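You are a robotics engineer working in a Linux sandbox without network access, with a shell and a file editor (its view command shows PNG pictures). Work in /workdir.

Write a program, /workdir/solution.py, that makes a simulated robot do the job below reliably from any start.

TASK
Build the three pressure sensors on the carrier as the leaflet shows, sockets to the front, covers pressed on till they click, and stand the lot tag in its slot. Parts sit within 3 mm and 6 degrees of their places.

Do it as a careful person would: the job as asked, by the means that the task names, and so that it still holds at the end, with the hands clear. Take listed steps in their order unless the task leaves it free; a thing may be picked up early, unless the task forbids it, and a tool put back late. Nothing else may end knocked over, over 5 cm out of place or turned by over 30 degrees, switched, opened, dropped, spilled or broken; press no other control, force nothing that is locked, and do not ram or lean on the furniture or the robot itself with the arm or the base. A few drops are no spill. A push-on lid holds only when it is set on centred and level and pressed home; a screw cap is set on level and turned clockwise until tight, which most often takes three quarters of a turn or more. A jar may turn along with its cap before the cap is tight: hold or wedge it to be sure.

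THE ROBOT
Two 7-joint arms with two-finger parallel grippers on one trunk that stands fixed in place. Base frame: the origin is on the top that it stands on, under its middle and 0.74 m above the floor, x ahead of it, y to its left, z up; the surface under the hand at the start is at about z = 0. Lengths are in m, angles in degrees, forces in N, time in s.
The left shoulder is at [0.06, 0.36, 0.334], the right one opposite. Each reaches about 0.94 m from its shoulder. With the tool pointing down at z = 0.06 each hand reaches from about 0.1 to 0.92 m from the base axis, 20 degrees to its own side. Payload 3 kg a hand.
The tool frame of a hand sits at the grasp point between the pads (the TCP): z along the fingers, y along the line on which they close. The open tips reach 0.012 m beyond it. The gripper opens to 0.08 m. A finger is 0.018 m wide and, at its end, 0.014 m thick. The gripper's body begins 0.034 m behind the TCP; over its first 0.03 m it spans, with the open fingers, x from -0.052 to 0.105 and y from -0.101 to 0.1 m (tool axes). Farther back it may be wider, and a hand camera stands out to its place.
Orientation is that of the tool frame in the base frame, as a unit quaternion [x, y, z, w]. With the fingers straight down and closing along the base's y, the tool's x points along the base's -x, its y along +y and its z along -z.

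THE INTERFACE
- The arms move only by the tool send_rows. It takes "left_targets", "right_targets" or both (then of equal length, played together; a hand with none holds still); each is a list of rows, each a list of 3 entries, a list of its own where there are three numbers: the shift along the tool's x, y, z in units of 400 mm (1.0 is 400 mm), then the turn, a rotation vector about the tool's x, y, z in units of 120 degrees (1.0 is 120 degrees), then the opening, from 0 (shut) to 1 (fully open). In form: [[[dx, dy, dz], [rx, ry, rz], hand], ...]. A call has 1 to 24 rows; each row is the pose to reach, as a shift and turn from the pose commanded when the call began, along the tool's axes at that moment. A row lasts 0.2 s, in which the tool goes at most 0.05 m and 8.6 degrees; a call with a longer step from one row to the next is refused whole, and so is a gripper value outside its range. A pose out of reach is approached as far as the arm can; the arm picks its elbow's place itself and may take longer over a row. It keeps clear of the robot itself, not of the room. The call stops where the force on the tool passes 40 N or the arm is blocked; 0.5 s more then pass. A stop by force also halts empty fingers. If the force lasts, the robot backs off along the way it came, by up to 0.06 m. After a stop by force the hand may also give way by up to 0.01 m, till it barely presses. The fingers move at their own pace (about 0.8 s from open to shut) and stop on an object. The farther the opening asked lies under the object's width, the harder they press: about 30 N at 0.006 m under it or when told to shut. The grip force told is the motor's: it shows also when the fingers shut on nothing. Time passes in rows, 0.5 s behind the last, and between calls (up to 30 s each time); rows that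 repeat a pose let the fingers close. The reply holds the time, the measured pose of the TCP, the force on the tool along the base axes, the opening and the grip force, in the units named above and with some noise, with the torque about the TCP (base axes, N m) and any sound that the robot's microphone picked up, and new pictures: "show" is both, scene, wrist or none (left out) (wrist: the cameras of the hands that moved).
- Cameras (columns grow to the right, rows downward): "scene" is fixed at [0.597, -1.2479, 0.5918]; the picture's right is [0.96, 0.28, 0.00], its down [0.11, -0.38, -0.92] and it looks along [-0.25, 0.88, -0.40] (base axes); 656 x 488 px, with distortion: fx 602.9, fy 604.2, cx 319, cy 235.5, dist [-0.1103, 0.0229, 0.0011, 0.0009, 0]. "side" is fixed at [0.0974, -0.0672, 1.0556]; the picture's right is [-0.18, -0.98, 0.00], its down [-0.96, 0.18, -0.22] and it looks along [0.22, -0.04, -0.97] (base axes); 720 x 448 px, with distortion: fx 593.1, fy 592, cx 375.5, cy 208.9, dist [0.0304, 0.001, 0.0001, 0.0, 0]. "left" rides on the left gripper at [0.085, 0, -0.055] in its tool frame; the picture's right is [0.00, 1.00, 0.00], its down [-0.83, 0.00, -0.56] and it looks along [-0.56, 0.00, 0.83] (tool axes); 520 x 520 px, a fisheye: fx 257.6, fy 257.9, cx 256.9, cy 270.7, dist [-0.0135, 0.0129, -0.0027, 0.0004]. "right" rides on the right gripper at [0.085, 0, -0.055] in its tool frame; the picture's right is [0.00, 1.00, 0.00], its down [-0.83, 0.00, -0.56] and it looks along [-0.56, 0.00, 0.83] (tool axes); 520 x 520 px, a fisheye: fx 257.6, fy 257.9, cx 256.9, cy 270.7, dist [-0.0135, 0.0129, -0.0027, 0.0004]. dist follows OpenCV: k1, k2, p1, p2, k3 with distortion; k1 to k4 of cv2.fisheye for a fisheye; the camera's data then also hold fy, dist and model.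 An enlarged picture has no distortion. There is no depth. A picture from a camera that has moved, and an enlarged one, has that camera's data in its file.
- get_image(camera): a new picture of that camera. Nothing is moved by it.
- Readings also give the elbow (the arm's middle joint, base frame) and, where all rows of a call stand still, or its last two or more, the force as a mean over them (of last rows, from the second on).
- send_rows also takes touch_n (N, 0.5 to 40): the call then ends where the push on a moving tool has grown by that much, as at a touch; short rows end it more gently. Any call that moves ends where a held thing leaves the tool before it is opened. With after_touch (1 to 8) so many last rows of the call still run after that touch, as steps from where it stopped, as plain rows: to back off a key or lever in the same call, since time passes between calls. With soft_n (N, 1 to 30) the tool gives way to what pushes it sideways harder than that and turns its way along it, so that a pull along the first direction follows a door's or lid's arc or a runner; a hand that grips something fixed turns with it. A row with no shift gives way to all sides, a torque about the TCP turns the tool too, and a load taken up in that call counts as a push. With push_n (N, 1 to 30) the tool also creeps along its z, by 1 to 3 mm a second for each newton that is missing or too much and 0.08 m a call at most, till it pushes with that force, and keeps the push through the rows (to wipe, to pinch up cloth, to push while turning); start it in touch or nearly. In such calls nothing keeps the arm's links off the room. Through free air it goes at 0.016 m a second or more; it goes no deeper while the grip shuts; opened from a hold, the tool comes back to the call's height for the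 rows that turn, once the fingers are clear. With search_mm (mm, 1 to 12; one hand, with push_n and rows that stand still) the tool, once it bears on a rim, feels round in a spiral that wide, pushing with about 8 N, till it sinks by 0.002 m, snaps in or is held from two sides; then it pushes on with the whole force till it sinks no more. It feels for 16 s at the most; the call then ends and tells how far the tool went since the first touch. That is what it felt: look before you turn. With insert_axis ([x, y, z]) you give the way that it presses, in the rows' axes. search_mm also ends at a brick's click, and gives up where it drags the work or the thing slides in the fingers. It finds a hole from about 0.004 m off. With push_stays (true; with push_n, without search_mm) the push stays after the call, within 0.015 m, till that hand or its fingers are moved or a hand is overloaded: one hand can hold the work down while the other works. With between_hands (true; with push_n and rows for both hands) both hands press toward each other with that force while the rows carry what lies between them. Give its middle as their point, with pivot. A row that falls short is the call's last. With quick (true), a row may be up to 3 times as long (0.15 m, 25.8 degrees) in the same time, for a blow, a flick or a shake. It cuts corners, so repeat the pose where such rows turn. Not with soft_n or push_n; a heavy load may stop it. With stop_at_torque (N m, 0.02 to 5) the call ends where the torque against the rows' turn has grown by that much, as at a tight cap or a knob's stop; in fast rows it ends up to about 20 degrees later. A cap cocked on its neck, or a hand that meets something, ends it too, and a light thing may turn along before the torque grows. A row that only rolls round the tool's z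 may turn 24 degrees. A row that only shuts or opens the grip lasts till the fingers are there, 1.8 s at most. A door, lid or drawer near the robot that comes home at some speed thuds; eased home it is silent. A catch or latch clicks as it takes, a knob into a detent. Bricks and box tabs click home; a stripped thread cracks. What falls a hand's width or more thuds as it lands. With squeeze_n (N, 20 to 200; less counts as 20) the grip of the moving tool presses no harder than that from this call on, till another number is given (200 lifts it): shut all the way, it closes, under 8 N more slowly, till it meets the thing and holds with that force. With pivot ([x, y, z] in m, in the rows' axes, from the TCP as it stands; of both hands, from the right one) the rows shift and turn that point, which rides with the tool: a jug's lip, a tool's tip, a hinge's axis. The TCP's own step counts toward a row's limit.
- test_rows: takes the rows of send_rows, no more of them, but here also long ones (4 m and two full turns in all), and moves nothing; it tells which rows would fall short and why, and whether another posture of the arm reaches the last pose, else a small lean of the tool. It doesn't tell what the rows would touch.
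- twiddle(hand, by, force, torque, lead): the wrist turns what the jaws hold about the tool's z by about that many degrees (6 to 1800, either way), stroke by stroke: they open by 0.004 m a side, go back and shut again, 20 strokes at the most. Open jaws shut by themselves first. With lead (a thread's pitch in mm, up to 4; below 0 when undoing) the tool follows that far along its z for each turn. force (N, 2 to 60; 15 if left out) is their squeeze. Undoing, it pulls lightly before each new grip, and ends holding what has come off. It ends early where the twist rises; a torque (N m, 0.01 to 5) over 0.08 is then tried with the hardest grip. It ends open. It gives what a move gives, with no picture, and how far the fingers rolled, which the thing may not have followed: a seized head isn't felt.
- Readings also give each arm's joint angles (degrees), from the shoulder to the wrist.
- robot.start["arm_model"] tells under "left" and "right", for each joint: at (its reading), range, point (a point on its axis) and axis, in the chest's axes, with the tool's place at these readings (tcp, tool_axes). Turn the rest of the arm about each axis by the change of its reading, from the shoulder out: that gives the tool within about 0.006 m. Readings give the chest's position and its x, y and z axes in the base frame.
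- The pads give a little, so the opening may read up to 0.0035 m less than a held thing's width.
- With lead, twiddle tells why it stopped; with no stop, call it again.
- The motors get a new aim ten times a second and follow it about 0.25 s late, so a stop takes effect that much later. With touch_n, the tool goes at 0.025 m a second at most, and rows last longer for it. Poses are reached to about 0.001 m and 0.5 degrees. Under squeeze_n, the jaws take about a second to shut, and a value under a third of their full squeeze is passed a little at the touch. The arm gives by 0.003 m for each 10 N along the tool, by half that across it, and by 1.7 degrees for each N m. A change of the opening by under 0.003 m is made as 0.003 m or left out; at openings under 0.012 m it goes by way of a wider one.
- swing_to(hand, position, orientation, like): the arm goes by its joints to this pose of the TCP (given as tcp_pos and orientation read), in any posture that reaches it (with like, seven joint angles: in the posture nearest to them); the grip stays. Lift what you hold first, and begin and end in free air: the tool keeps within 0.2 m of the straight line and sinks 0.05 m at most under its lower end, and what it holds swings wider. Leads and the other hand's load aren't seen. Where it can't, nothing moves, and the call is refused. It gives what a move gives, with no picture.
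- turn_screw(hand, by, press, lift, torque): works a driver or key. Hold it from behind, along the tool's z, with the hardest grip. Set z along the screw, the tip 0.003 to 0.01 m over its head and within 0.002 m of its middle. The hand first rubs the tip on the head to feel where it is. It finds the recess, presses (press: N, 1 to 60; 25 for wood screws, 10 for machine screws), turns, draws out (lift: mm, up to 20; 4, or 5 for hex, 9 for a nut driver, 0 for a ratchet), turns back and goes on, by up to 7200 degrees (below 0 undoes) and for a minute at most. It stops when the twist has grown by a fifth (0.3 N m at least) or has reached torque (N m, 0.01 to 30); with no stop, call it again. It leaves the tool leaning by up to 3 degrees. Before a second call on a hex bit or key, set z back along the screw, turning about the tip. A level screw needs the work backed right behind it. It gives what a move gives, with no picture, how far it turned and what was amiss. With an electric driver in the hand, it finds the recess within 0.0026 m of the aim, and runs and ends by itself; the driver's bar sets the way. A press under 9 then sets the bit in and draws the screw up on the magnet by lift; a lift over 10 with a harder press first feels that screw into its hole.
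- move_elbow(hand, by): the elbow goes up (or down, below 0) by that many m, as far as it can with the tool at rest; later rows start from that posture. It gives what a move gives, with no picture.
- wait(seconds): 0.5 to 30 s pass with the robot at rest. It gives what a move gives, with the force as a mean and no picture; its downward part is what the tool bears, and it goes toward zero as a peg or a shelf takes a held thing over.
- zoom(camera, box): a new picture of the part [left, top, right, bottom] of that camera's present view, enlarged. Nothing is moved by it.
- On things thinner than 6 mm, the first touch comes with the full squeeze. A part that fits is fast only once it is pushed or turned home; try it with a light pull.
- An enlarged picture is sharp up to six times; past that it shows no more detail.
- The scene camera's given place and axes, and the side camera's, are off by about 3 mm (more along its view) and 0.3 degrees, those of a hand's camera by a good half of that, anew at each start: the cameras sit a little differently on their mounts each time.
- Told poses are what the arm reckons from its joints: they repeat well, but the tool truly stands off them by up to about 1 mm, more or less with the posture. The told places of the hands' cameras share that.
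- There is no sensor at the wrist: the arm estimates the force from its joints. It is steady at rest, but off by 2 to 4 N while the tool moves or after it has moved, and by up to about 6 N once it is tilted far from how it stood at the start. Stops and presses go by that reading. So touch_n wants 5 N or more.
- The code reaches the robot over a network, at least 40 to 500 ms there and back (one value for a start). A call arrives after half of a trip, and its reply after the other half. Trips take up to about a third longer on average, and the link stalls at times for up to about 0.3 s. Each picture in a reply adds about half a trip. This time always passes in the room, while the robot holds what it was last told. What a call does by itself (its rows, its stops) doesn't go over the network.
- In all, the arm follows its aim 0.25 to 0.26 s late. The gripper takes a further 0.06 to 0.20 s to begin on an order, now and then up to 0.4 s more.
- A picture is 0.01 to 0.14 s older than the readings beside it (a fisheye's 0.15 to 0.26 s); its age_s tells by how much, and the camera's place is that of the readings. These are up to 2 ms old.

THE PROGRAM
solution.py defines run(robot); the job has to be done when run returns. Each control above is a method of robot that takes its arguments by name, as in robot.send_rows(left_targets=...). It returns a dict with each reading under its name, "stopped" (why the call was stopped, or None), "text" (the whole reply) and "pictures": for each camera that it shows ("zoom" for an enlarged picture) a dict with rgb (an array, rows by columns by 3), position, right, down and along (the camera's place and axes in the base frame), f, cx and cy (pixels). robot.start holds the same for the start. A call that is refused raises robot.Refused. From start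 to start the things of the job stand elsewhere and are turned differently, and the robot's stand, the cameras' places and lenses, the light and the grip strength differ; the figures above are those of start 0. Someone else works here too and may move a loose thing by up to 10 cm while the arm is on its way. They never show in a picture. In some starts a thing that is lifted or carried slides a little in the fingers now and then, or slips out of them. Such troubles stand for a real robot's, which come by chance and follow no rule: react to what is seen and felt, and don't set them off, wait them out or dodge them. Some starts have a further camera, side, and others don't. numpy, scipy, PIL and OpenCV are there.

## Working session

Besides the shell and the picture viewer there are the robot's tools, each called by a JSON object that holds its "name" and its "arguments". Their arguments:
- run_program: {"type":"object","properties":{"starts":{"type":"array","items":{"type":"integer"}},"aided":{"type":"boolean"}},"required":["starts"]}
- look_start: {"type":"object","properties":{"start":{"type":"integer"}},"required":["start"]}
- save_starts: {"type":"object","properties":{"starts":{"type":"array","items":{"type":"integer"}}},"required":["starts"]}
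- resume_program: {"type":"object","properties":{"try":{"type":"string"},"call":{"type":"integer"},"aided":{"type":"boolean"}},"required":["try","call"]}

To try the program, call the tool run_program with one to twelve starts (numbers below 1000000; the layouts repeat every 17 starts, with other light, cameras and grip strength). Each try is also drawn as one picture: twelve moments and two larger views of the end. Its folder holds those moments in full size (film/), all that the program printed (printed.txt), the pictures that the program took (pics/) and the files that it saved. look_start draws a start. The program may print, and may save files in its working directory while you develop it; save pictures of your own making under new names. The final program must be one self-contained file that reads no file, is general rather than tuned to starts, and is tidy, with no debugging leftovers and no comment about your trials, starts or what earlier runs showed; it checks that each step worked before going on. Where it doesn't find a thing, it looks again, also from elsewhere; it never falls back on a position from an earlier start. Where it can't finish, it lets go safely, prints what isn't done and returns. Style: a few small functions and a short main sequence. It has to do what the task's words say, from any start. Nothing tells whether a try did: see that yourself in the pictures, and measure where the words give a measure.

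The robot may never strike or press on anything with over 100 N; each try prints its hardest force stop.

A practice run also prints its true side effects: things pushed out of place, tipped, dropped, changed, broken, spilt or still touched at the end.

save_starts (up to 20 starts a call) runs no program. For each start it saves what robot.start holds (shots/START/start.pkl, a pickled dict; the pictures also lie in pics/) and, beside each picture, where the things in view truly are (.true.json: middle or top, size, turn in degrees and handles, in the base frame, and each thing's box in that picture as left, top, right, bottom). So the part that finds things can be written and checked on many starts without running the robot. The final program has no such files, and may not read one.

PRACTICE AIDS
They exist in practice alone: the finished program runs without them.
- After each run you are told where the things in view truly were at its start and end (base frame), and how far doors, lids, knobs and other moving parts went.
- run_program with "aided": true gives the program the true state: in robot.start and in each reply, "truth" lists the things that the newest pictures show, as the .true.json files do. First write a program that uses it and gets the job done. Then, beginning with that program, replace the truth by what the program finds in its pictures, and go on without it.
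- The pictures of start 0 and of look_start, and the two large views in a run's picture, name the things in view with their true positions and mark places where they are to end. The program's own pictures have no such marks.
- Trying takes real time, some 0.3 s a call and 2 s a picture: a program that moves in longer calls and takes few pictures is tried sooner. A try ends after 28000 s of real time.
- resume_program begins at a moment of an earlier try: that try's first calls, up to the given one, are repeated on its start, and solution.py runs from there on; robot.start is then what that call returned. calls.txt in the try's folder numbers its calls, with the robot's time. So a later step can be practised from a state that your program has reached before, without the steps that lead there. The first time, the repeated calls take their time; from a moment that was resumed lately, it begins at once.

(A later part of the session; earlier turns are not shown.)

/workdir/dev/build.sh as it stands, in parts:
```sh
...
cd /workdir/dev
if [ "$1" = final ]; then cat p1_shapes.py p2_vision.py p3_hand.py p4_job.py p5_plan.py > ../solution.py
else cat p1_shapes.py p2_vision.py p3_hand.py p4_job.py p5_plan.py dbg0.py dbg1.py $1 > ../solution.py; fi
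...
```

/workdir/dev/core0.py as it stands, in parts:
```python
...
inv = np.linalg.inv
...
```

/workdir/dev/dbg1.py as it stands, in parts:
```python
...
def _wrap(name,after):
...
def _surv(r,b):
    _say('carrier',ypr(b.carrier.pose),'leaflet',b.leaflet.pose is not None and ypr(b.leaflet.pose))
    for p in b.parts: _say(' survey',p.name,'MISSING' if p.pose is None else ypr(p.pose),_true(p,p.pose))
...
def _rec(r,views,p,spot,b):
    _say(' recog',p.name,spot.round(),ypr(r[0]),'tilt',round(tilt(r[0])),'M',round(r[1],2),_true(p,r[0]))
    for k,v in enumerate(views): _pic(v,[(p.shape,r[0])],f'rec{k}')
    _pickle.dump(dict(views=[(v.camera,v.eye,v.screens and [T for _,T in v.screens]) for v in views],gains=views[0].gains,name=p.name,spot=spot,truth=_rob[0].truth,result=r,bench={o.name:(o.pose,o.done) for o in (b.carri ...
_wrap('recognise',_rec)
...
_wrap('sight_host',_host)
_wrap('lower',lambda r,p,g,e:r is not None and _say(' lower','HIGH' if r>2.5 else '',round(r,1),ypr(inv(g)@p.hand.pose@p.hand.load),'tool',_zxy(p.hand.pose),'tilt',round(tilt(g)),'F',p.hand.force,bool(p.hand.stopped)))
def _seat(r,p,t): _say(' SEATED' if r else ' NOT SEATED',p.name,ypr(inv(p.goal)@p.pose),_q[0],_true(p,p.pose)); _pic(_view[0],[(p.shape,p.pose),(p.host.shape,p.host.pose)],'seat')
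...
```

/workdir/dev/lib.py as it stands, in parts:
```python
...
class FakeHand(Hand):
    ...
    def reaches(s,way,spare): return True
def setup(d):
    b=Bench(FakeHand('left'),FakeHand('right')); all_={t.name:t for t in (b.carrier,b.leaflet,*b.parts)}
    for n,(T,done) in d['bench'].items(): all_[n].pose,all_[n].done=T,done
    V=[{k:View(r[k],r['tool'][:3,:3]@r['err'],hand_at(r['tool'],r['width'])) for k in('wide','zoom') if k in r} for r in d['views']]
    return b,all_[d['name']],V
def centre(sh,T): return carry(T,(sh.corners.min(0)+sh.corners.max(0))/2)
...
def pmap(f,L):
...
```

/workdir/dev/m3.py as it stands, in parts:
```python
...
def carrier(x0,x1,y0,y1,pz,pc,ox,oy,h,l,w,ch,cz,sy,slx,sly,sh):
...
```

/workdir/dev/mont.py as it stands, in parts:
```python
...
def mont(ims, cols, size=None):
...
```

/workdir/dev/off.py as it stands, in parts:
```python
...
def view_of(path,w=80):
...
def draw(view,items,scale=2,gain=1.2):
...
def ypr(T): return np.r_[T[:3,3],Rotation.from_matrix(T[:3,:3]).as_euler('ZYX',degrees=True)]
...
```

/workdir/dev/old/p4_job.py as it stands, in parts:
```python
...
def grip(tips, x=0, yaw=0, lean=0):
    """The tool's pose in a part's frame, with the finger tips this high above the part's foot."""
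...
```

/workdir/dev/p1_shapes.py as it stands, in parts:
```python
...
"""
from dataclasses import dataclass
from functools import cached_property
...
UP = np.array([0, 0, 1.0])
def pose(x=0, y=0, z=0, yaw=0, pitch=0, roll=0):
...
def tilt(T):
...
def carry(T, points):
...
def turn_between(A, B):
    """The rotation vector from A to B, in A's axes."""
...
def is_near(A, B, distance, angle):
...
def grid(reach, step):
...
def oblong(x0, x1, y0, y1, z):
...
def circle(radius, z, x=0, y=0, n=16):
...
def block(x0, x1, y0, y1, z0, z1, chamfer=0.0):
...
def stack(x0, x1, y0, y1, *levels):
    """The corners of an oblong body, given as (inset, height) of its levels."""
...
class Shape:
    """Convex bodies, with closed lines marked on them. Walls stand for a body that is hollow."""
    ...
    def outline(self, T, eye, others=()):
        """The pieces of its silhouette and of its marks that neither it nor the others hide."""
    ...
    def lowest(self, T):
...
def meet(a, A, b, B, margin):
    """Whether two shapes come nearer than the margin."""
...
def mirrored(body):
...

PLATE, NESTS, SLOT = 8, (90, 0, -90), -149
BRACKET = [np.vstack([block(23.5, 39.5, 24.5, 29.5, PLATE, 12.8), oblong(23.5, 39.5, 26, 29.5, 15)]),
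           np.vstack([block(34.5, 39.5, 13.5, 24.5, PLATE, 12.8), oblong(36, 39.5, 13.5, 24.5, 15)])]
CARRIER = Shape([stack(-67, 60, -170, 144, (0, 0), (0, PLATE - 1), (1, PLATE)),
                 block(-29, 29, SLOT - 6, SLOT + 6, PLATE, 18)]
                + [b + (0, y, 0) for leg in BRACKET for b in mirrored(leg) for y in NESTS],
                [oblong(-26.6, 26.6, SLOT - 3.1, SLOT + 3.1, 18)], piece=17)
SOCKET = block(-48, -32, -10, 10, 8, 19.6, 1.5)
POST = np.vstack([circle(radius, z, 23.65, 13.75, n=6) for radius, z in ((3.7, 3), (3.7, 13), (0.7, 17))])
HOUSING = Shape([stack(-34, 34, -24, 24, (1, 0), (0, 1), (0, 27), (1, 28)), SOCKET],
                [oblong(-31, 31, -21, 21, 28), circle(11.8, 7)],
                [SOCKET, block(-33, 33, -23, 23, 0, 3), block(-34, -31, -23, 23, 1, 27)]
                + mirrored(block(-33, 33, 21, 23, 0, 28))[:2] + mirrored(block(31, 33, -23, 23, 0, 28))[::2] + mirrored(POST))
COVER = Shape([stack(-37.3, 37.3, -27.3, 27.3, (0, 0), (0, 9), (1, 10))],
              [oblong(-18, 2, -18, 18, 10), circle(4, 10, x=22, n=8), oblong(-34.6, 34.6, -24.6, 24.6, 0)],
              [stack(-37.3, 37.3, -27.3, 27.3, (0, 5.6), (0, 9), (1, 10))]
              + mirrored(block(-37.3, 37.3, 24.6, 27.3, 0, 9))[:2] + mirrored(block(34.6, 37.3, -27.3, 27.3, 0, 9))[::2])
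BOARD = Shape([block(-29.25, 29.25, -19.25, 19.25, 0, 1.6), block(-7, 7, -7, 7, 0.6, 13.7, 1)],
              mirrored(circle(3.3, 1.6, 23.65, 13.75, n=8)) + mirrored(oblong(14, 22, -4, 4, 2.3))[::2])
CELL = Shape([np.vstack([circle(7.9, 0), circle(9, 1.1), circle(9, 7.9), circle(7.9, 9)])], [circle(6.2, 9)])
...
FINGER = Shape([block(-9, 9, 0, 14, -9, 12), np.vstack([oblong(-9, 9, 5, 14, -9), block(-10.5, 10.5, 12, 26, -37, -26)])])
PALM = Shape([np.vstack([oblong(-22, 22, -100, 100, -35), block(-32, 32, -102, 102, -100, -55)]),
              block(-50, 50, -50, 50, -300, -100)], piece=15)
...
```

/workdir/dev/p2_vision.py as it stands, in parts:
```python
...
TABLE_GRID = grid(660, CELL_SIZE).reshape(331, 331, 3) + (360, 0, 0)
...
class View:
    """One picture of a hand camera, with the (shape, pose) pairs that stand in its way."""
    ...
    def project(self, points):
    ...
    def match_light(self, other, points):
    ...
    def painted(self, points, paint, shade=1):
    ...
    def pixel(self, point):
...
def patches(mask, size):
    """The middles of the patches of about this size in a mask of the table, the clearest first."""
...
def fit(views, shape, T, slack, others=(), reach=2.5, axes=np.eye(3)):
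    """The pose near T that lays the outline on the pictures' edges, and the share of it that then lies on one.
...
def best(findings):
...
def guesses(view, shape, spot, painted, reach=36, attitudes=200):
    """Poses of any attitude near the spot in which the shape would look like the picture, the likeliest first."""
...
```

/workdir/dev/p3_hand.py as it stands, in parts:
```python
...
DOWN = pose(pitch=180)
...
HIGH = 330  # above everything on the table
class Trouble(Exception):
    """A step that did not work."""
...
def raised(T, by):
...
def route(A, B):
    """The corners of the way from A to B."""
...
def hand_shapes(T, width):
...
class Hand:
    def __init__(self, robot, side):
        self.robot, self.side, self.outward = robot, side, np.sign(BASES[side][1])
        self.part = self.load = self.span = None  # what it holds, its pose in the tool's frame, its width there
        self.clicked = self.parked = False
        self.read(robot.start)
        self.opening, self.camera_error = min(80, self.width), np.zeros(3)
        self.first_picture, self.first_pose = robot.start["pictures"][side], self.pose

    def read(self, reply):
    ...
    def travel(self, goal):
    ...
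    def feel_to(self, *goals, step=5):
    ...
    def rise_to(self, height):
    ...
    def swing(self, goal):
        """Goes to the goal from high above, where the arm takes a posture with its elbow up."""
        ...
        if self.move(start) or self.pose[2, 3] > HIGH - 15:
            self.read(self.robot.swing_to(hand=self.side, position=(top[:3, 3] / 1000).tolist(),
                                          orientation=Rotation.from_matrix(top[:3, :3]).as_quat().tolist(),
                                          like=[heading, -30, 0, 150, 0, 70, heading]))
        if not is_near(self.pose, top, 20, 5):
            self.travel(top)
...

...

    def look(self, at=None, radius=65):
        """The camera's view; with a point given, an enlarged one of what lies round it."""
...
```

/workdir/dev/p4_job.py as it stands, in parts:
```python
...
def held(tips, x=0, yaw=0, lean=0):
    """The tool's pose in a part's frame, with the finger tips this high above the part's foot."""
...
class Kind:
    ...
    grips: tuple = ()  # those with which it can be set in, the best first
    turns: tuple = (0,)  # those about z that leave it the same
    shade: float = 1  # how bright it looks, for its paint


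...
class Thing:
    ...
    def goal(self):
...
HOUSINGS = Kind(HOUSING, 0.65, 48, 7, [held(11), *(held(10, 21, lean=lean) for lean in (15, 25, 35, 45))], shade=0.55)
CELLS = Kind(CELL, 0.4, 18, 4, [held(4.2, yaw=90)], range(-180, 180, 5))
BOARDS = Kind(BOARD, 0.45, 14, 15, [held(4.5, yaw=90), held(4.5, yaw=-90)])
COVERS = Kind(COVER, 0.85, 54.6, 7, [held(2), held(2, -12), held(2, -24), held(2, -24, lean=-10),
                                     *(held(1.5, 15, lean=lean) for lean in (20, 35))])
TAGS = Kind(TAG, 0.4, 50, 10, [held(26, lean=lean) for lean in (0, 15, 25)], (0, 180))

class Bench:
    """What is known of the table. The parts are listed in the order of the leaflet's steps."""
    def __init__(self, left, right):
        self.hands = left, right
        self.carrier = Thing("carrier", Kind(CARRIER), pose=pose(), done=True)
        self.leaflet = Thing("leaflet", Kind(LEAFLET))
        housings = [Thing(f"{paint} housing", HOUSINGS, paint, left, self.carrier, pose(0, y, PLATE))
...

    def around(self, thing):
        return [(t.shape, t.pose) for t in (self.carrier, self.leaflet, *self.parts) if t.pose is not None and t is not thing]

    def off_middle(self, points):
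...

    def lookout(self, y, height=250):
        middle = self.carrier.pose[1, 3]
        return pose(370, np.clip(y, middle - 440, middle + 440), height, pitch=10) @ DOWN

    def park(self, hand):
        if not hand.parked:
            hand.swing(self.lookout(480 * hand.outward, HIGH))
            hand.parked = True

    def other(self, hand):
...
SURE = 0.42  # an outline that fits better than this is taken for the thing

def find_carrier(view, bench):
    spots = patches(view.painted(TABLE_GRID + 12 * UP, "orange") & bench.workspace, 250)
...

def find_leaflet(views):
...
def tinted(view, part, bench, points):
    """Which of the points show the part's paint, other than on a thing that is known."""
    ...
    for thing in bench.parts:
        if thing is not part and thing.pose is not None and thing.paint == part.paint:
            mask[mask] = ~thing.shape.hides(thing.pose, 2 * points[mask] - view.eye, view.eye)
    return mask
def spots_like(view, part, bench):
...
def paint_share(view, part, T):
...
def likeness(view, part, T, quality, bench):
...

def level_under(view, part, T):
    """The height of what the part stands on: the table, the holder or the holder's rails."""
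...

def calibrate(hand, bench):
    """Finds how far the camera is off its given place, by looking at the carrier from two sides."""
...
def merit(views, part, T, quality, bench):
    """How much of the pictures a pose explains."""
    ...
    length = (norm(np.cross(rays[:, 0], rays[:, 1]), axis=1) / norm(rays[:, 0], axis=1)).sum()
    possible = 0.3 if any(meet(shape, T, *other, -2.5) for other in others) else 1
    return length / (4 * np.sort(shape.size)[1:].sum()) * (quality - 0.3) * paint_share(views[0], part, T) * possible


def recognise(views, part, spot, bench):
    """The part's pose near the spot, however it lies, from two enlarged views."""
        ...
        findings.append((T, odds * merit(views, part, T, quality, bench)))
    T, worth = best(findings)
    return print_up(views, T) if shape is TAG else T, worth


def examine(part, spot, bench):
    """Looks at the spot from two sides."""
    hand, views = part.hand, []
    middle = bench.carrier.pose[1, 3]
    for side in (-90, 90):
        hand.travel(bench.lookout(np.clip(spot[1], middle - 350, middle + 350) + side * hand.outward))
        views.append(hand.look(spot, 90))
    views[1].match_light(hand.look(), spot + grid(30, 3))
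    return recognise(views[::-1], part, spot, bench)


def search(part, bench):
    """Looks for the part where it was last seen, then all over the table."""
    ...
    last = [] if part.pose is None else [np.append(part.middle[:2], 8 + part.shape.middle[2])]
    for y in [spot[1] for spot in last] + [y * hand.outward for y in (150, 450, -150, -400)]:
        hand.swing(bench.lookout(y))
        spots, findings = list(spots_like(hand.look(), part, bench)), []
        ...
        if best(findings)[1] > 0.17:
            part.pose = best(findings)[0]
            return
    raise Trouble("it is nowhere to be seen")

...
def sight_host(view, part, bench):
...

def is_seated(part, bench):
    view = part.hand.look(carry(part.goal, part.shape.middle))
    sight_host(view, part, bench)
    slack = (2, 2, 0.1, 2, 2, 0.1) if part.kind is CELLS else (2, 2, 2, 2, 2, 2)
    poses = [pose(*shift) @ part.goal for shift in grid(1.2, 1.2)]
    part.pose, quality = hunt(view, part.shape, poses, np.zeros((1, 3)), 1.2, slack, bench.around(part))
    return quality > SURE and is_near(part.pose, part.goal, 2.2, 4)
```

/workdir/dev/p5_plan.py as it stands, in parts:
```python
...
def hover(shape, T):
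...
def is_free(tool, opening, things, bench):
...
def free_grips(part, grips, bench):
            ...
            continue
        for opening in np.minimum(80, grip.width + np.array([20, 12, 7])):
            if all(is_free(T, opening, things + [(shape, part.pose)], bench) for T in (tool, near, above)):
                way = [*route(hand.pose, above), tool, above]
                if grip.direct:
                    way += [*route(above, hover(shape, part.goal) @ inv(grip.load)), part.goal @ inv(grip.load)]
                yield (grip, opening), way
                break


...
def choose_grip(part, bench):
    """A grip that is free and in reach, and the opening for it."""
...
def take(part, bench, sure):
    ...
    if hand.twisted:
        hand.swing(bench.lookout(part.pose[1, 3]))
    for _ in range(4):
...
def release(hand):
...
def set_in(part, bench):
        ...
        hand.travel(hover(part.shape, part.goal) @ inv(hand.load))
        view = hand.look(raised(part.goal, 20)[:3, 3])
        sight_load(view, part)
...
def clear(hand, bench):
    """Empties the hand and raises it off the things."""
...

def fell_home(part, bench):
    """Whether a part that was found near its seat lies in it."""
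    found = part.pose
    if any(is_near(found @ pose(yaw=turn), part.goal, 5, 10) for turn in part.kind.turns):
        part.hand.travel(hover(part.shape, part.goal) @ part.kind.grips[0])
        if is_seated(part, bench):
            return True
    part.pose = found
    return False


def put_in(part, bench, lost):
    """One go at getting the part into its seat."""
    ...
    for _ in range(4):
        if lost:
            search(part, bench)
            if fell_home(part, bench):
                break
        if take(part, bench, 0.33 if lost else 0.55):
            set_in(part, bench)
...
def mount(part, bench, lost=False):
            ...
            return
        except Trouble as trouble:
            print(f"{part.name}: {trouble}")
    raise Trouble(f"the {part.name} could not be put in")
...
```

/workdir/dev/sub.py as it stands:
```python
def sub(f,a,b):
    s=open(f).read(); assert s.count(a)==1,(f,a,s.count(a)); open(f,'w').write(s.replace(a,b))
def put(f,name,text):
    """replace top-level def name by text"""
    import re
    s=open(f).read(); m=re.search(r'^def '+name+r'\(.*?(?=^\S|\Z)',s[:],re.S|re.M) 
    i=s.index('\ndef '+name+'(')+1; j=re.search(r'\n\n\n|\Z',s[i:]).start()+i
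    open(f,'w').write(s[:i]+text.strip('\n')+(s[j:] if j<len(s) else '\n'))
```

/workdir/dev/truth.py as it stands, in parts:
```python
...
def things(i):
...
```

```bash
cd /workdir/dev; cp -r /workdir/dev /workdir/dev_bak_$(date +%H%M) ; python3 - <<'E'
from sub import *
f='p1_shapes.py'
sub(f,'''PLATE, NESTS, SLOT''','''def fence(x, y, thickness, z0, z1):
    """Four walls round a hollow."""
    return mirrored(block(-x, x, y - thickness, y, z0, z1))[:2] + mirrored(block(x - thickness, x, -y, y, z0, z1))[::2]


PLATE, NESTS, SLOT''')
sub(f,'''CARRIER = Shape([stack(-67, 60, -170, 144, (0, 0), (0, PLATE - 1), (1, PLATE)),
                 block(-29, 29, SLOT - 6, SLOT + 6, PLATE, 18)]
                + [b + (0, y, 0) for leg in BRACKET for b in mirrored(leg) for y in NESTS],
                [oblong(-26.6, 26.6, SLOT - 3.1, SLOT + 3.1, 18)], piece=17)
''','''CARRIER = Shape([stack(-67, 60, -170, 144, (0, 0), (0, PLATE - 1), (1, PLATE))]
                + [wall + (0, SLOT, 0) for wall in fence(29, 6, 2.8, PLATE, 18)]
                + [b + (0, y, 0) for leg in BRACKET for b in mirrored(leg) for y in NESTS], piece=17)
HOLDER = Shape([block(-110, 110, -115, 115, 0, 6), block(2, 8, -104, 104, 6, 13), block(38, 44, -104, 104, 6, 13)]
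               + [wall + (90, 0, 0) for wall in fence(6, 29, 2.8, 6, 16)], [oblong(-110, -96, -35, 35, 6)], piece=17)
''')
sub(f,'''                [SOCKET, block(-33, 33, -23, 23, 0, 3), block(-34, -31, -23, 23, 1, 27)]
                + mirrored(block(-33, 33, 21, 23, 0, 28))[:2] + mirrored(block(31, 33, -23, 23, 0, 28))[::2] + mirrored(POST))''',
'''                [SOCKET, block(-33, 33, -23, 23, 0, 3), block(-34, -31, -23, 23, 1, 27)]
                + fence(33, 23, 2, 0, 28) + mirrored(POST))''')
sub(f,'''              [stack(-37.3, 37.3, -27.3, 27.3, (0, 5.6), (0, 9), (1, 10))]
              + mirrored(block(-37.3, 37.3, 24.6, 27.3, 0, 9))[:2] + mirrored(block(34.6, 37.3, -27.3, 27.3, 0, 9))[::2])''',
'''              [stack(-37.3, 37.3, -27.3, 27.3, (0, 5.6), (0, 9), (1, 10))] + fence(37.3, 27.3, 2.7, 0, 9))''')

f='p3_hand.py'
sub(f,'''            self.read(self.robot.swing_to(hand=self.side, position=(top[:3, 3] / 1000).tolist(),
                                          orientation=Rotation.from_matrix(top[:3, :3]).as_quat().tolist(),
                                          like=[heading, -30, 0, 150, 0, 70, heading]))
''','''            with suppress(self.robot.Refused):
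                self.read(self.robot.swing_to(hand=self.side, position=(top[:3, 3] / 1000).tolist(),
                                              orientation=Rotation.from_matrix(top[:3, :3]).as_quat().tolist(),
                                              like=[heading, -30, 0, 150, 0, 70, heading]))
''')
s=open(f).read(); i=s.index('    def look(self')
s=s[:i]+'''    def view(self, picture):
        return View(picture, self.pose[:3, :3] @ self.camera_error, hand_shapes(self.pose, self.width))

    def look(self):
        self.read(self.robot.wait(seconds=0.5))
        return self.view(self.robot.get_image(camera=self.side)["pictures"][self.side])

    def look_at(self, point, radius=65):
        """An enlarged view of what lies round the point."""
        wide = self.look()
        half = min(200, radius / wide.pixel(point))
        middle = wide.project(point).clip(half, len(wide.rgb) - half)
        box = np.hstack([middle - half, middle + half]).astype(int).tolist()
        view = self.view(self.robot.zoom(camera=self.side, box=box)["pictures"]["zoom"])
        view.match_light(wide, point + grid(30, 3))
        return view
'''
open(f,'w').write(s)
sub(f,'''        self.first_picture, self.first_pose = robot.start["pictures"][side], self.pose
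''','')
sub('p1_shapes.py','from dataclasses import dataclass','from contextlib import suppress\nfrom dataclasses import dataclass')

f='p4_job.py'
sub(f,'''    turns: tuple = (0,)''','''    places: tuple = ()  # in the holder
    turns: tuple = (0,)''')
sub(f,'''CELLS = Kind(CELL, 0.4, 18, 4, [held(4.2, yaw=90)], range(-180, 180, 5))
BOARDS = Kind(BOARD, 0.45, 14, 15, [held(4.5, yaw=90), held(4.5, yaw=-90)])''','''CELLS = Kind(CELL, 0.4, 18, 4, [held(4.2, yaw=90)], [pose(-58, y, 6) for y in (70, 0, -70)], range(-180, 180, 5))
BOARDS = Kind(BOARD, 0.45, 14, 15, [held(4.5, yaw=90), held(4.5, yaw=-90)], [pose(23, y, 13) for y in (74, 0, -74)])''')
sub(f,'''for lean in (0, 15, 25)], (0, 180))''','''for lean in (0, 15, 25)], [pose(90, 0, 6)], (0, 180))''')
sub(f,'''        self.carrier = Thing("carrier", Kind(CARRIER), pose=pose(), done=True)
''','''        self.carrier = Thing("carrier", Kind(CARRIER), "orange", left, pose=pose(), done=True)
        self.holder = Thing("holder", Kind(HOLDER), "white", right)
''')
sub(f,'''        return [(t.shape, t.pose) for t in (self.carrier, self.leaflet, *self.parts) if t.pose is not None and t is not thing]
''','''        things = self.carrier, self.holder, self.leaflet, *self.parts
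        return [(t.shape, t.pose) for t in things if t.pose is not None and t is not thing]
''')
sub(f,'''    def lookout(self, y, height=250):
        middle = self.carrier.pose[1, 3]
        return pose(370, np.clip(y, middle - 440, middle + 440), height, pitch=10) @ DOWN
''','''    def lookout(self, hand, y, height=250):
        """The hand's place for looking down at y: over the table, and clear of where the other hand is parked."""
        middle = self.carrier.pose[1, 3] * hand.outward
        y = np.clip(y * hand.outward, max(middle - 440, -480) + 220, middle + 440) * hand.outward
        return pose(370, y, height, pitch=10) @ DOWN
''')
sub(f,'hand.swing(self.lookout(480 * hand.outward, HIGH))','hand.swing(self.lookout(hand, 480 * hand.outward, HIGH))')
put(f,'find_carrier','''
def look_from(hand, y, bench):
    bench.park(bench.other(hand))
    hand.swing(bench.lookout(hand, y))
    view = hand.look()
    bench.bare |= view.painted(TABLE_GRID, "table")
    return view


def locate(plate, places, bench):
    """Finds the carrier or the holder, looking from one place after the other, and gives the view that shows it."""
    for y in places:
        view = look_from(plate.hand, y, bench)
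        for spot in patches(view.painted(TABLE_GRID + 10 * UP, plate.paint) & bench.workspace, 250)[:3]:
            poses = [pose(*spot, yaw) for yaw in range(-48, 49, 2)]
            T, quality = hunt(view, plate.shape, poses, grid(70, 3.5), 3.5, (10, 10, 1, 0.1, 0.1, 5))
            if quality > SURE:
                plate.pose = raised(T, -T[2, 3])
                return view
    raise Trouble(f"the {plate.name} is nowhere to be seen")
''')
sub(f,'''        if thing is not part and thing.pose is not None and thing.paint == part.paint:
''','''        alike = thing.paint == part.paint or (thing.paint, part.paint) == ("yellow", "brass")
        if alike and thing is not part and thing.pose is not None:
''')
s=open(f).read(); i=s.index('def level_under'); j=s.index('def calibrate')
s=s[:i]+'''def find_on_table(view, part, bench):
    """The best place for the upright part on the table, and how like the part that looks."""
    shape, findings = part.shape, []
    for spot in spots_like(view, part, bench)[:6]:
        T, quality = hunt(view, shape, [pose(*spot[:2], 0, yaw) for yaw in range(-88, 89, 8)], grid(16, 2), 2, (10, 10, 0.1, 0.1, 0.1, 8))
        if not any(meet(shape, T, *other, -4) for other in bench.around(part)):
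            findings.append((T, likeness(view, part, T, quality, bench)))
    return best(findings)


def find_in_holder(view, part, bench):
    """The free place in the holder that shows most of the part's paint, and how much."""
    places = [bench.holder.pose @ place for place in part.kind.places]
    free = [T for T in places if not any(t.pose is not None and is_near(t.pose, T, 1, 1) for t in bench.parts)]
    return best((T, paint_share(view, part, T)) for T in free)


def survey(bench):
    """Looks over the whole table and notes where everything lies."""
    left, right = bench.hands
    locate(bench.carrier, (0, 200, -200), bench)
    calibrate(right, bench)
    calibrate(left, bench)
    views = [look_from(left, 0, bench), look_from(left, 350, bench), locate(bench.holder, (-370, -200, -500), bench)]
    bench.leaflet.pose = find_leaflet(views)
    for part in bench.parts:
        if part.kind.places:
            T, sureness = find_in_holder(views[2], part, bench)
        else:
            T, sureness = best(find_on_table(view, part, bench) for view in views[:2])
        part.pose = T if sureness > SURE else None


'''+s[j:]
open(f,'w').write(s)
sub(f,'''    possible = 0.3 if any(meet(shape, T, *other, -2.5) for other in others) else 1
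    return length / (4 * np.sort(shape.size)[1:].sum()) * (quality - 0.3) * paint_share(views[0], part, T) * possible
''','''    rests = shape.lowest(T) < 3 or any(meet(shape, T, *other, 3.5) for other in others)
    possible = 1 if rests and not any(meet(shape, T, *other, -2.5) for other in others) else 0.3
    return length / (4 * np.sort(shape.size)[1:].sum()) * (quality - 0.3) * paint_share(views[0], part, T) * possible
''')
sub(f,'''    T, worth = best(findings)
    return print_up''','''    T, worth = best(findings)
    if shape is BOARD and part.pose is not None:
        T = min(T, T @ pose(yaw=180), key=lambda U: norm(turn_between(U, part.pose)))
    return print_up''')
put(f,'examine','''
def examine(part, spot, bench):
    """Looks at the spot from two sides."""
    hand, views = part.hand, []
    y = bench.lookout(hand, spot[1] + 90 * hand.outward)[1, 3]
    y = bench.lookout(hand, y - 180 * hand.outward)[1, 3]
    for side in (0, 180):
        hand.travel(bench.lookout(hand, y + side * hand.outward))
        views.append(hand.look_at(spot, 90))
    return recognise(views[::-1], part, spot, bench)
''')
sub(f,'for y in (150, 450, -150, -400)]:\n        hand.swing(bench.lookout(y))','for y in (150, 450, -200)]:\n        hand.swing(bench.lookout(hand, y))')
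put(f,'is_seated','''
def is_seated(part, bench):
    view = part.hand.look_at(carry(part.goal, part.shape.middle))
    sight_host(view, part, bench)
    slack = (2, 2, 0.1, 2, 2, 0.1) if part.kind is CELLS else (2, 2, 2, 2, 2, 2)
    poses = [pose(*shift) @ part.goal for shift in grid(1.2, 1.2)]
    T, quality = hunt(view, part.shape, poses, np.zeros((1, 3)), 1.2, slack, bench.around(part))
    face_down = part.kind is CELLS and view.painted(carry(T, circle(4.5, 9)), "brass").mean() > 0.7
    if quality * paint_share(view, part, T) < SURE or not is_near(T, part.goal, 2.2, 4) or face_down:
        return False
    part.pose = T
    return True
''')

f='p5_plan.py'
sub(f,'''        for opening in np.minimum(80, grip.width + np.array([20, 12, 7])):
            if all(is_free(T, opening, things + [(shape, part.pose)], bench) for T in (tool, near, above)):
                way = [*route(hand.pose, above), tool, above]
                if grip.direct:
                    way += [*route(above, hover(shape, part.goal) @ inv(grip.load)), part.goal @ inv(grip.load)]
                yield (grip, opening), way
                break
''','''        openings = [opening for opening in np.minimum(80, grip.width + np.array([7, 12, 20, 26]))
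                    if all(is_free(T, opening, things + [(shape, part.pose)], bench) for T in (tool, near, above))]
        if openings:
            way = [*route(hand.pose, above), tool, above]
            if grip.direct:
                way += [*route(above, hover(shape, part.goal) @ inv(grip.load)), part.goal @ inv(grip.load)]
            yield (grip, openings[-2:][0]), way
''')
sub(f,'hand.swing(bench.lookout(part.pose[1, 3]))','hand.swing(bench.lookout(hand, part.pose[1, 3]))')
sub(f,'view = hand.look(raised(part.goal, 20)[:3, 3])','view = hand.look_at(raised(part.goal, 20)[:3, 3])')
put(f,'fell_home','''
def fell_home(part, bench):
    """Whether a part that was last seen at its seat lies in it."""
    if part.pose is None or norm(part.pose[:2, 3] - part.goal[:2, 3]) > 25:
        return False
    part.hand.rise_to(100)
    part.hand.travel(hover(part.shape, part.goal) @ part.kind.grips[0])
    return is_seated(part, bench)
''')
sub(f,'''        if lost:
            search(part, bench)
            if fell_home(part, bench):
                break
''','''        if lost and (fell_home(part, bench) or search(part, bench) and fell_home(part, bench)):
            break
''')
sub('p4_job.py','''            part.pose = best(findings)[0]
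            return
''','''            part.pose = best(findings)[0]
            return True
''')
sub(f,'''        except Trouble as trouble:
            print(f"{part.name}: {trouble}")''','''        except (Trouble, part.hand.robot.Refused) as trouble:
            print(f"{part.name}: {trouble}")''')
put(f,'run','''
def withdraw(hand, bench):
    """Lets go of what the hand holds and takes it out of the way."""
    with suppress(Trouble):
        if not hand.parked:
            clear(hand, bench)
    with suppress(Trouble):
        if hand.part:
            hand.feel_to(raised(hand.pose, -hand.pose[2, 3]))
            release(hand)
    with suppress(Trouble):
        bench.park(hand)


def run(robot):
    bench = Bench(Hand(robot, "left"), Hand(robot, "right"))
    try:
        survey(bench)
        for part in bench.parts:
            mount(part, bench)
    except (Trouble, robot.Refused) as trouble:
        print(trouble)
        print("Not done:", ", ".join(part.name for part in bench.parts if not part.done))
    for hand in bench.hands:
        withdraw(hand, bench)
''')
sub('dbg1.py',"(b.carrier,b.leaflet,*b.parts)","(b.carrier,b.holder,b.leaflet,*b.parts)")
sub('dbg1.py',"'leaflet',b.leaflet","'holder',b.holder.pose is not None and ypr(b.holder.pose),'leaflet',b.leaflet")
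sub('dbg1.py',"_wrap('lower',lambda r,p,g,e:","_wrap('lower',lambda r,p,g,e,*a:")
sub('lib.py',"(b.carrier,b.leaflet,*b.parts)}","(b.carrier,b.holder,b.leaflet,*b.parts)}\n    if 'holder' not in d['bench']: b.holder.pose=holder_of(int(d['id'].split('_')[1]))")
sub('lib.py',"def setup(d):","def holder_of(s):\n    h=[t for t in things(s%17) if 'holder' in t['name']][0]; return pose(*np.array(h['centre'][:2])*1000,0,h['yaw']+90)\ndef setup(d):")
E
cat > t16.py <<'E'
exec(open('/workdir/dev/lib.py').read())
V=[]; Q=[]
def look_from(hand,y,bench): return V[{-370:0,350:1,0:2}[y]]
def calibrate(*a): pass
_h=hunt
def hunt(view,shape,*a,**k):
    r=_h(view,shape,*a,**k)
    if shape in(CARRIER,HOLDER): Q.append(round(float(r[1]),2))
    return r
_f=find_in_holder; _g=find_on_table; S={}
def find_in_holder(v,p,b): r=_f(v,p,b); S[p.name]=r[1]; return r
def find_on_table(v,p,b): r=_g(v,p,b); S[p.name]=max(S.get(p.name,0),r[1]); return r
def case(d):
    s=int(d.split('start')[1]); V[:]=[view_of(f) for f in sorted(glob.glob(d+'/pics/*.png')) if '000_' not in f][:3]; Q.clear(); S.clear()
    b=Bench(FakeHand('left'),FakeHand('right')); t0=time.time(); out=d[14:]+': '
    try: survey(b)
    except KeyError: return out+f'FAIL {Q}'
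    out+=f'{Q} {(ypr(b.holder.pose)-ypr(holder_of(s)))[[0,1,3]].round()} min {min(S,key=S.get)} {min(S.values()):.2f} {time.time()-t0:.0f}s '
    tr=things(s%17)
    for p in b.parts:
        k='cell' if p.kind is CELLS else p.name.split()[-1]
        c=[t for t in tr if t['name'].endswith(k) and (k in('cell','tag') or t['name'].startswith(p.paint))]
        if p.pose is None: out+=f'MISSING {p.name}; '; continue
        e=min((centre(p.shape,p.pose)-np.array(t['centre'])*1000 for t in c),key=norm)
        if norm(e)>6 or abs(e[2])>2: out+=f'OFF {p.name} {e.round()}; '
    for p in b.parts:
        if p.pose is None: continue
        g=choose_grip(p,b)
        if not g: out+=f'NOGRIP {p.name}; '
        elif not g[0].direct: out+=f'{p.name[:4]}{Rotation.from_matrix((p.pose@g[0].tool@DOWN)[:3,:3]).as_euler("ZXY",degrees=True).round()[::2].astype(int)} '
        elif g[1]-g[0].width<19: out+=f'{p.name} +{g[1]-g[0].width:.0f}; '
        p.pose=p.goal; p.done=True
    return out+f'{time.time()-t0:.0f}s'
if __name__=='__main__':
    for r in pmap(case,sorted(glob.glob('/workdir/runs/02[14567]_start*'))): print(r)
E
cd ..; time OMP_NUM_THREADS=1 python3 dev/t16.py
```

```text
021_start2: [0.76, 0.68] [-0. -1. -0.] min black housing 0.67 19s cell[31 45] cell[31 45] cell[-29  45] red [ 1 30] gree[ 1 30] yell[ 1 30] 21s
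021_start3: [0.75, 0.36, 0.6] [ 1. -1.  0.] min black housing 0.68 22s cell[48 45] cell[-12  40] cell[ 3 35] gree[18 20] yell[18 20] 24s
021_start4: [0.74, 0.63] [ 4. -1. -0.] min white cover 0.53 19s OFF white housing [-3. -6.  0.]; OFF black cover [ 1. -7.  0.]; cell[34 45] cell[34 45] cell[-26  45] red [ 4 30] gree[ 4 30] yell[ 4 30] 20s
021_start6: [0.71, 0.62] [ 0. -2.  0.] min white cover 0.59 20s cell[16 45] cell[16 45] cell[-44  45] red [-14  30] gree[-14  30] yell[-14  30] 21s
024_start10: [0.73, 0.69] [-0. -1.  0.] min white cover 0.67 19s cell[26 25] cell[26 40] cell[26 45] red [-4 30] yell[-4 20] 21s
024_start2: [0.74, 0.64] [-0. -1. -0.] min black housing 0.68 17s black housing +12; cell[31 45] cell[31 45] cell[-29  45] red [ 1 30] gree[ 1 30] yell[ 1 30] 19s
024_start3: [0.75, 0.26, 0.59] [ 1. -1.  0.] min white cover 0.67 20s cell[48 45] cell[-12  40] cell[ 3 35] gree[18 20] yell[18 20] 21s
024_start5: [0.78, 0.61] [ 1.  2. -0.] min black housing 0.59 18s cell[ 5 30] cell[-10  20] 19s
024_start7: [0.72, 0.65] [-2. -2.  1.] min white cover 0.48 16s cell[ 9 35] cell[ 9 45] red [-21  30] 17s
024_start8: [0.75, 0.62] [-0.  2.  0.] min blue housing 0.75 17s cell[24 30] cell[-6 30] cell[-6 25] 18s
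025_start0: [0.81, 0.66] [ 1. -1.  0.] min white cover 0.66 17s black cover +7; 18s
025_start1: [0.77, 0.63] [ 1. -3.  1.] min white cover 0.67 18s cell[34 20] cell[19 30] cell[-11  35] 20s
025_start11: [0.8, 0.64] [-0.  0. -1.] min white housing 0.74 18s cell[-11  45] cell[-11  35] gree[19 30] 19s
025_start12: [0.73, 0.66] [-1. -2. -0.] min white cover 0.46 18s cell[12 35] cell[-3 35] cell[-3 25] 19s
025_start13: [0.74, 0.59] [ 1. -1. -1.] min white cover 0.71 17s cell[56 45] cell[-4 45] cell[-4 40] gree[26 30] yell[26 20] blac[-91 -10] 20s
025_start14: [0.7, 0.65] [-0.  1.  0.] min white cover 0.68 18s cell[11 20] 18s
025_start15: [0.68, 0.71] [ 1. -0. -0.] min white cover 0.58 18s cell[-1 35] red [-31  20] 19s
025_start16: [0.72, 0.31, 0.63] [-1.  0. -0.] min black housing 0.63 20s cell[ 1 35] cell[ 1 25] 21s
025_start9: [0.77, 0.64] [-1.  1.  0.] min black housing 0.63 18s cell[ 7 25] cell[ 7 40] cell[ 7 45] red [-23  20] 19s
026_start10: [0.77, 0.69] [-0. -1.  0.] min white cover 0.64 18s cell[26 25] cell[26 40] cell[26 45] red [-4 30] yell[-4 20] 20s
026_start3: [0.77, 0.28, 0.6] [ 1. -1.  0.] min black housing 0.71 19s cell[48 45] cell[-12  40] cell[ 3 35] gree[18 20] yell[18 20] 21s
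027_start0: [0.82, 0.67] [ 1. -1.  0.] min white cover 0.64 16s black cover +7; 16s
027_start1: [0.78, 0.61] [ 1. -4.  1.] min white cover 0.64 16s cell[34 20] cell[19 30] cell[-11  35] 17s
027_start2: [0.78, 0.64] [-0. -1. -0.] min black housing 0.69 17s black housing +12; cell[31 45] cell[31 45] cell[-29  45] red [ 1 30] gree[ 1 30] yell[ 1 30] 18s
real	4m7.563s
user	7m34.768s
sys	0m30.580s
```

```bash
cd /workdir/dev; python3 - <<'E'
from sub import *
f='p4_job.py'
sub(f,'''        for spot in patches(view.painted(TABLE_GRID + 10 * UP, plate.paint) & bench.workspace, 250)[:3]:
            poses = [pose(*spot, yaw) for yaw in range(-48, 49, 2)]
            T, quality = hunt(view, plate.shape, poses, grid(70, 3.5), 3.5, (10, 10, 1, 0.1, 0.1, 5))
            if quality > SURE:
''','''        for spot in patches(view.painted(TABLE_GRID + 10 * UP, plate.paint) & bench.workspace, 250)[:4]:
            poses = [pose(*spot, yaw) for yaw in range(-48, 49, 2)]
            T, quality = hunt(view, plate.shape, poses, grid(70, 3.5), 3.5, (10, 10, 1, 0.1, 0.1, 5))
            if quality > 0.48:
''')
sub(f,'''            part.pose = best(findings)[0]
            return True
''','''            part.pose = best(findings)[0]
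            return
''')
f='p5_plan.py'
sub(f,'''        if lost and (fell_home(part, bench) or search(part, bench) and fell_home(part, bench)):
            break
''','''        if lost and not fell_home(part, bench):
            search(part, bench)
        if lost and fell_home(part, bench):
            break
''')
sub(f,'''        if lost and not fell_home(part, bench):
            search(part, bench)
        if lost and fell_home(part, bench):
            break
''','''        if lost and find_again(part, bench):
            break
''')
sub(f,'''def put_in(''','''def find_again(part, bench):
    """Finds a part that is lost, and tells whether it lies in its seat."""
    if fell_home(part, bench):
        return True
    search(part, bench)
    return fell_home(part, bench)


def put_in(''')
E
cat >> lib.py <<'E'
def load_rec(f):
    d=pickle.load(open(f,'rb')); s=int(f.split('start')[1].split('/')[0])
    b=Bench(FakeHand('left'),FakeHand('right')); all_={t.name:t for t in (b.carrier,b.holder,b.leaflet,*b.parts)}
    for n,(T,done) in d['bench'].items(): all_[n].pose,all_[n].done=T,done
    if 'holder' not in d['bench']:
        b.holder.pose=holder_of(s)
        if not all_['lot tag'].done and d['name']!='lot tag': all_['lot tag'].pose=b.holder.pose@pose(90,0,6)
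    V=[]
    for cam,eye,scr in d['views']:
        v=View(cam,0,list(zip((PALM,FINGER,FINGER),scr))); v.eye=eye; v.gains=d['gains']; V.append(v)
    p=all_[d['name']]; k='cell' if p.kind is CELLS else p.name.split()[-1]
    c=[t for t in d['truth'] if t['name'].endswith(k) and (k in('cell','tag') or t['name'].startswith(p.paint))]
    d['t']=min(c,key=lambda t:norm(np.array(t['centre'])*1000-d['spot'])) if c else None
    return d,b,p,V
E
cat > t20.py <<'E'
exec(open('/workdir/dev/lib.py').read())
def case(f):
    d,b,p,V=load_rec(f); T,m=recognise(V,p,d['spot'],b); t=d['t']
    e=centre(p.shape,T)-np.array(t['centre'])*1000 if t else None
    return f"{f[14:-4]} {p.name[:17]} was {tilt(d['result'][0]):.0f}:{d['result'][1]:.2f} now {tilt(T):.0f}:{m:.2f}"+(f" true {t['tilt']} err {e.round()} spot off {norm((d['spot']-np.array(t['centre'])*1000)[:2]):.0f}" if t else '')
if __name__=='__main__':
    for r in pmap(case,sorted(f for a in sys.argv[1:] for f in glob.glob(f'/workdir/runs/{a}'))): print(r)
E
cd ..; time OMP_NUM_THREADS=1 python3 dev/t20.py '02[67]*/rec*.pkl'
```

```text
026_start10/rec0059 blue housing was 0:1.20 now 0:1.20 true 0 err [-2. -1.  0.] spot off 6
026_start10/rec0114 white housing was 90:0.03 now 90:0.03 true 0 err [-2. 37. 10.] spot off 83
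026_start10/rec0122 white housing was 0:1.80 now 0:1.80 true 0 err [-2. -1.  0.] spot off 3
026_start10/rec0416 blue cover was 0:0.90 now 0:0.90 true 0 err [-2. -1.  0.] spot off 4
026_start3/rec0082 black housing was 0:1.49 now 0:1.49 true 0 err [ 1. -0. -0.] spot off 6
026_start3/rec0152 cell of the white was 0:0.99 now 0:0.99 true 0 err [ 2.  0. -0.] spot off 2
026_start3/rec0174 cell of the white was 0:0.96 now 0:0.96 true 0 err [2. 1. 0.] spot off 2
026_start3/rec0199 cell of the white was 0:0.98 now 0:0.98 true 0 err [ 2.  1. -0.] spot off 2
026_start3/rec0220 cell of the white was 0:0.99 now 0:0.99 true 0 err [2. 1. 0.] spot off 2
026_start3/rec0241 cell of the white was 0:1.00 now 0:1.00 true 0 err [2. 1. 0.] spot off 2
026_start3/rec0262 cell of the white was 0:0.98 now 0:0.98 true 0 err [ 2.  1. -0.] spot off 2
026_start3/rec0287 cell of the white was 0:0.98 now 0:0.98 true 0 err [2. 1. 1.] spot off 2
026_start3/rec0309 cell of the white was 0:0.95 now 0:0.95 true 0 err [ 2.  1. -0.] spot off 2
026_start3/rec0331 cell of the white was 0:0.99 now 0:0.99 true 0 err [ 2.  1. -0.] spot off 2
027_start0/rec0060 blue housing was 0:1.27 now 0:1.27 true 0 err [ 1. -1.  0.] spot off 9
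027_start0/rec0166 cell of the black was 90:0.09 now 90:0.09 true 0 err [ 3. -0.  3.] spot off 1
027_start0/rec0174 cell of the black was 56:0.40 now 56:0.45 true 0 err [152.  60.  25.] spot off 167
027_start0/rec0212 cell of the black was 54:0.12 now 102:0.19 true 0 err [156. 107.   7.] spot off 186
027_start0/rec0220 cell of the black was 57:0.30 now 58:0.12 true 0 err [156.  68.  15.] spot off 170
027_start0/rec0228 cell of the black was 90:0.08 now 0:0.06 true 0 err [100.  86.  -0.] spot off 120
027_start0/rec0236 cell of the black was 90:0.11 now 73:0.08 true 0 err [93. 86.  9.] spot off 134
027_start0/rec0244 cell of the black was 114:0.26 now 69:0.23 true 0 err [85. 80. 22.] spot off 85
027_start0/rec0252 cell of the black was 73:0.07 now 73:0.08 true 0 err [93. 86.  9.] spot off 103
027_start0/rec0279 cell of the black was 90:0.09 now 102:0.21 true 0 err [150. 104.  17.] spot off 184
027_start0/rec0287 cell of the black was 145:0.10 now 54:0.12 true 0 err [169.  80.  -1.] spot off 169
027_start0/rec0295 cell of the black was 10:0.37 now 10:0.37 true 0 err [ 2. -0. -1.] spot off 13
027_start0/rec0322 cell of the blue  was 0:0.91 now 0:0.91 true 0 err [ 2. -1.  0.] spot off 49
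027_start0/rec0367 red board was 98:0.00 now 98:0.00 true 22 err [57. 50.  7.] spot off 100
027_start0/rec0375 red board was 22:0.89 now 22:0.91 true 22 err [ 1. -0.  1.] spot off 9
027_start0/rec0437 green board was 0:1.02 now 0:1.02 true 0 err [ 1. -0. -0.] spot off 3
027_start0/rec0468 yellow board was 0:0.80 now 0:0.80 true 0 err [ 1. -0. -0.] spot off 1
027_start0/rec0522 black cover was 0:1.19 now 0:1.19 true 0 err [ 1. -1.  0.] spot off 4
027_start0/rec0543 black cover was 0:1.11 now 0:1.11 true 0 err [ 1. -1.  0.] spot off 8
027_start0/rec0564 black cover was 0:1.18 now 0:1.18 true 0 err [ 1. -1.  0.] spot off 4
027_start0/rec0585 black cover was 0:1.05 now 0:1.05 true 0 err [ 1. -1.  0.] spot off 8
027_start0/rec0606 black cover was 0:1.02 now 0:1.02 true 0 err [ 1. -1.  0.] spot off 8
027_start0/rec0673 blue cover was 6:0.74 now 6:0.74 true 7 err [ 0. -2.  0.] spot off 4
027_start0/rec0721 lot tag was 13:0.28 now 12:0.29 true 12 err [ 2. -1.  0.] spot off 4
027_start0/rec0729 lot tag was 24:-0.00 now 24:-0.00 true 12 err [139. 282.  -2.] spot off 344
027_start1/rec0055 blue housing was 0:0.34 now 0:0.34 true 0 err [28.  9.  0.] spot off 82
027_start1/rec0063 blue housing was 0:1.63 now 0:1.63 true 0 err [-0. -1. -0.] spot off 7
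027_start1/rec0141 white housing was 66:0.03 now 66:0.03 true 0 err [  27. -124.   14.] spot off 100
027_start1/rec0149 white housing was 0:1.87 now 0:1.87 true 0 err [-0. -1.  0.] spot off 7
027_start1/rec0198 cell of the white was 0:0.50 now 0:0.50 true 0 err [ 1. -2.  1.] spot off 6
027_start1/rec0276 cell of the blue  was 109:-0.00 now 108:0.00 true 0 err [-26. 109.  -0.] spot off 86
027_start1/rec0284 cell of the blue  was 0:0.56 now 0:0.56 true 0 err [ 1. -2.  0.] spot off 2
027_start1/rec0369 yellow board was 149:-0.00 now 149:-0.00 true 0 err [15. 45.  3.] spot off 82
027_start1/rec0377 yellow board was 1:0.61 now 1:0.61 true 0 err [ 0. -1.  0.] spot off 1
027_start1/rec0503 lot tag was 0:0.24 now 0:0.22 true 0 err [ 1. -1. -1.] spot off 1
027_start2/rec0059 blue housing was 0:1.77 now 0:1.77 true 0 err [ 2. -1. -0.] spot off 5
real	2m37.006s
user	4m56.623s
sys	0m0.364s
```

```bash
cd /workdir; cat > dev/t21.py <<'E'
exec(open('/workdir/dev/lib.py').read())
ims=[]
for f in('runs/027_start0/rec0166.pkl','runs/027_start0/rec0295.pkl'):
    d,b,p,V=load_rec('/workdir/'+f)
    T,q=fit(V,CELL,p.goal,(3,3,1,.01,.01,.01),b.around(p),2); print(ypr(T),ypr(p.goal),q,merit(V,p,T,q,b),paint_share(V[0],p,T),[len(v.outline(CELL,T,b.around(p))[0]) for v in V],d['spot'])
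    G=guesses(V[0],CELL,d['spot'],lambda P:tinted(V[0],p,b,P))
    print([(round(tilt(U)),(centre(CELL,U)-centre(CELL,T)).round().tolist()) for U in G[:10]])
    for v in V:
        im=draw(v,[(CELL,T),(HOUSING,p.host.pose,(255,0,255))],3,1.6); h=len(im); ims.append(im[h//4:3*h//4,h//4:3*h//4])
cv2.imwrite('/workdir/v/a.png',mont(ims,4,400))
E
rm -f v/a.png; OMP_NUM_THREADS=1 python3 dev/t21.py
```

```text
[ 285.33 -104.75   10.56    0.05    0.1     0.01] [ 285.11 -104.64   11.5     0.05    0.1     0.01] 0.37942933169691956 0.10665224412130346 1 [34, 34] [ 284.  -104.     9.5]
[(11, [1.0, 3.0, -5.0]), (25, [1.0, 3.0, -5.0]), (11, [1.0, 3.0, -5.0]), (13, [1.0, 3.0, -5.0]), (8, [1.0, 3.0, -5.0]), (5, [1.0, 3.0, -5.0]), (11, [1.0, 3.0, -5.0]), (25, [1.0, 3.0, -5.0]), (35, [1.0, 3.0, -5.0]), (10, [1.0, 3.0, -5.0])]
[ 285.42 -104.92   10.54    0.05    0.1     0.01] [ 285.11 -104.64   11.5     0.05    0.1     0.01] 0.39826544261909774 0.13189779420467398 1 [34, 34] [288.  -92.    9.5]
[(20, [1.0, 3.0, -8.0]), (23, [1.0, 3.0, -8.0]), (10, [1.0, 3.0, -8.0]), (27, [1.0, 3.0, -8.0]), (31, [1.0, 3.0, -8.0]), (26, [1.0, 3.0, -8.0]), (10, [1.0, 3.0, -8.0]), (24, [1.0, 3.0, -8.0]), (12, [1.0, 3.0, -8.0]), (14, [1.0, 3.0, -8.0])]
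```

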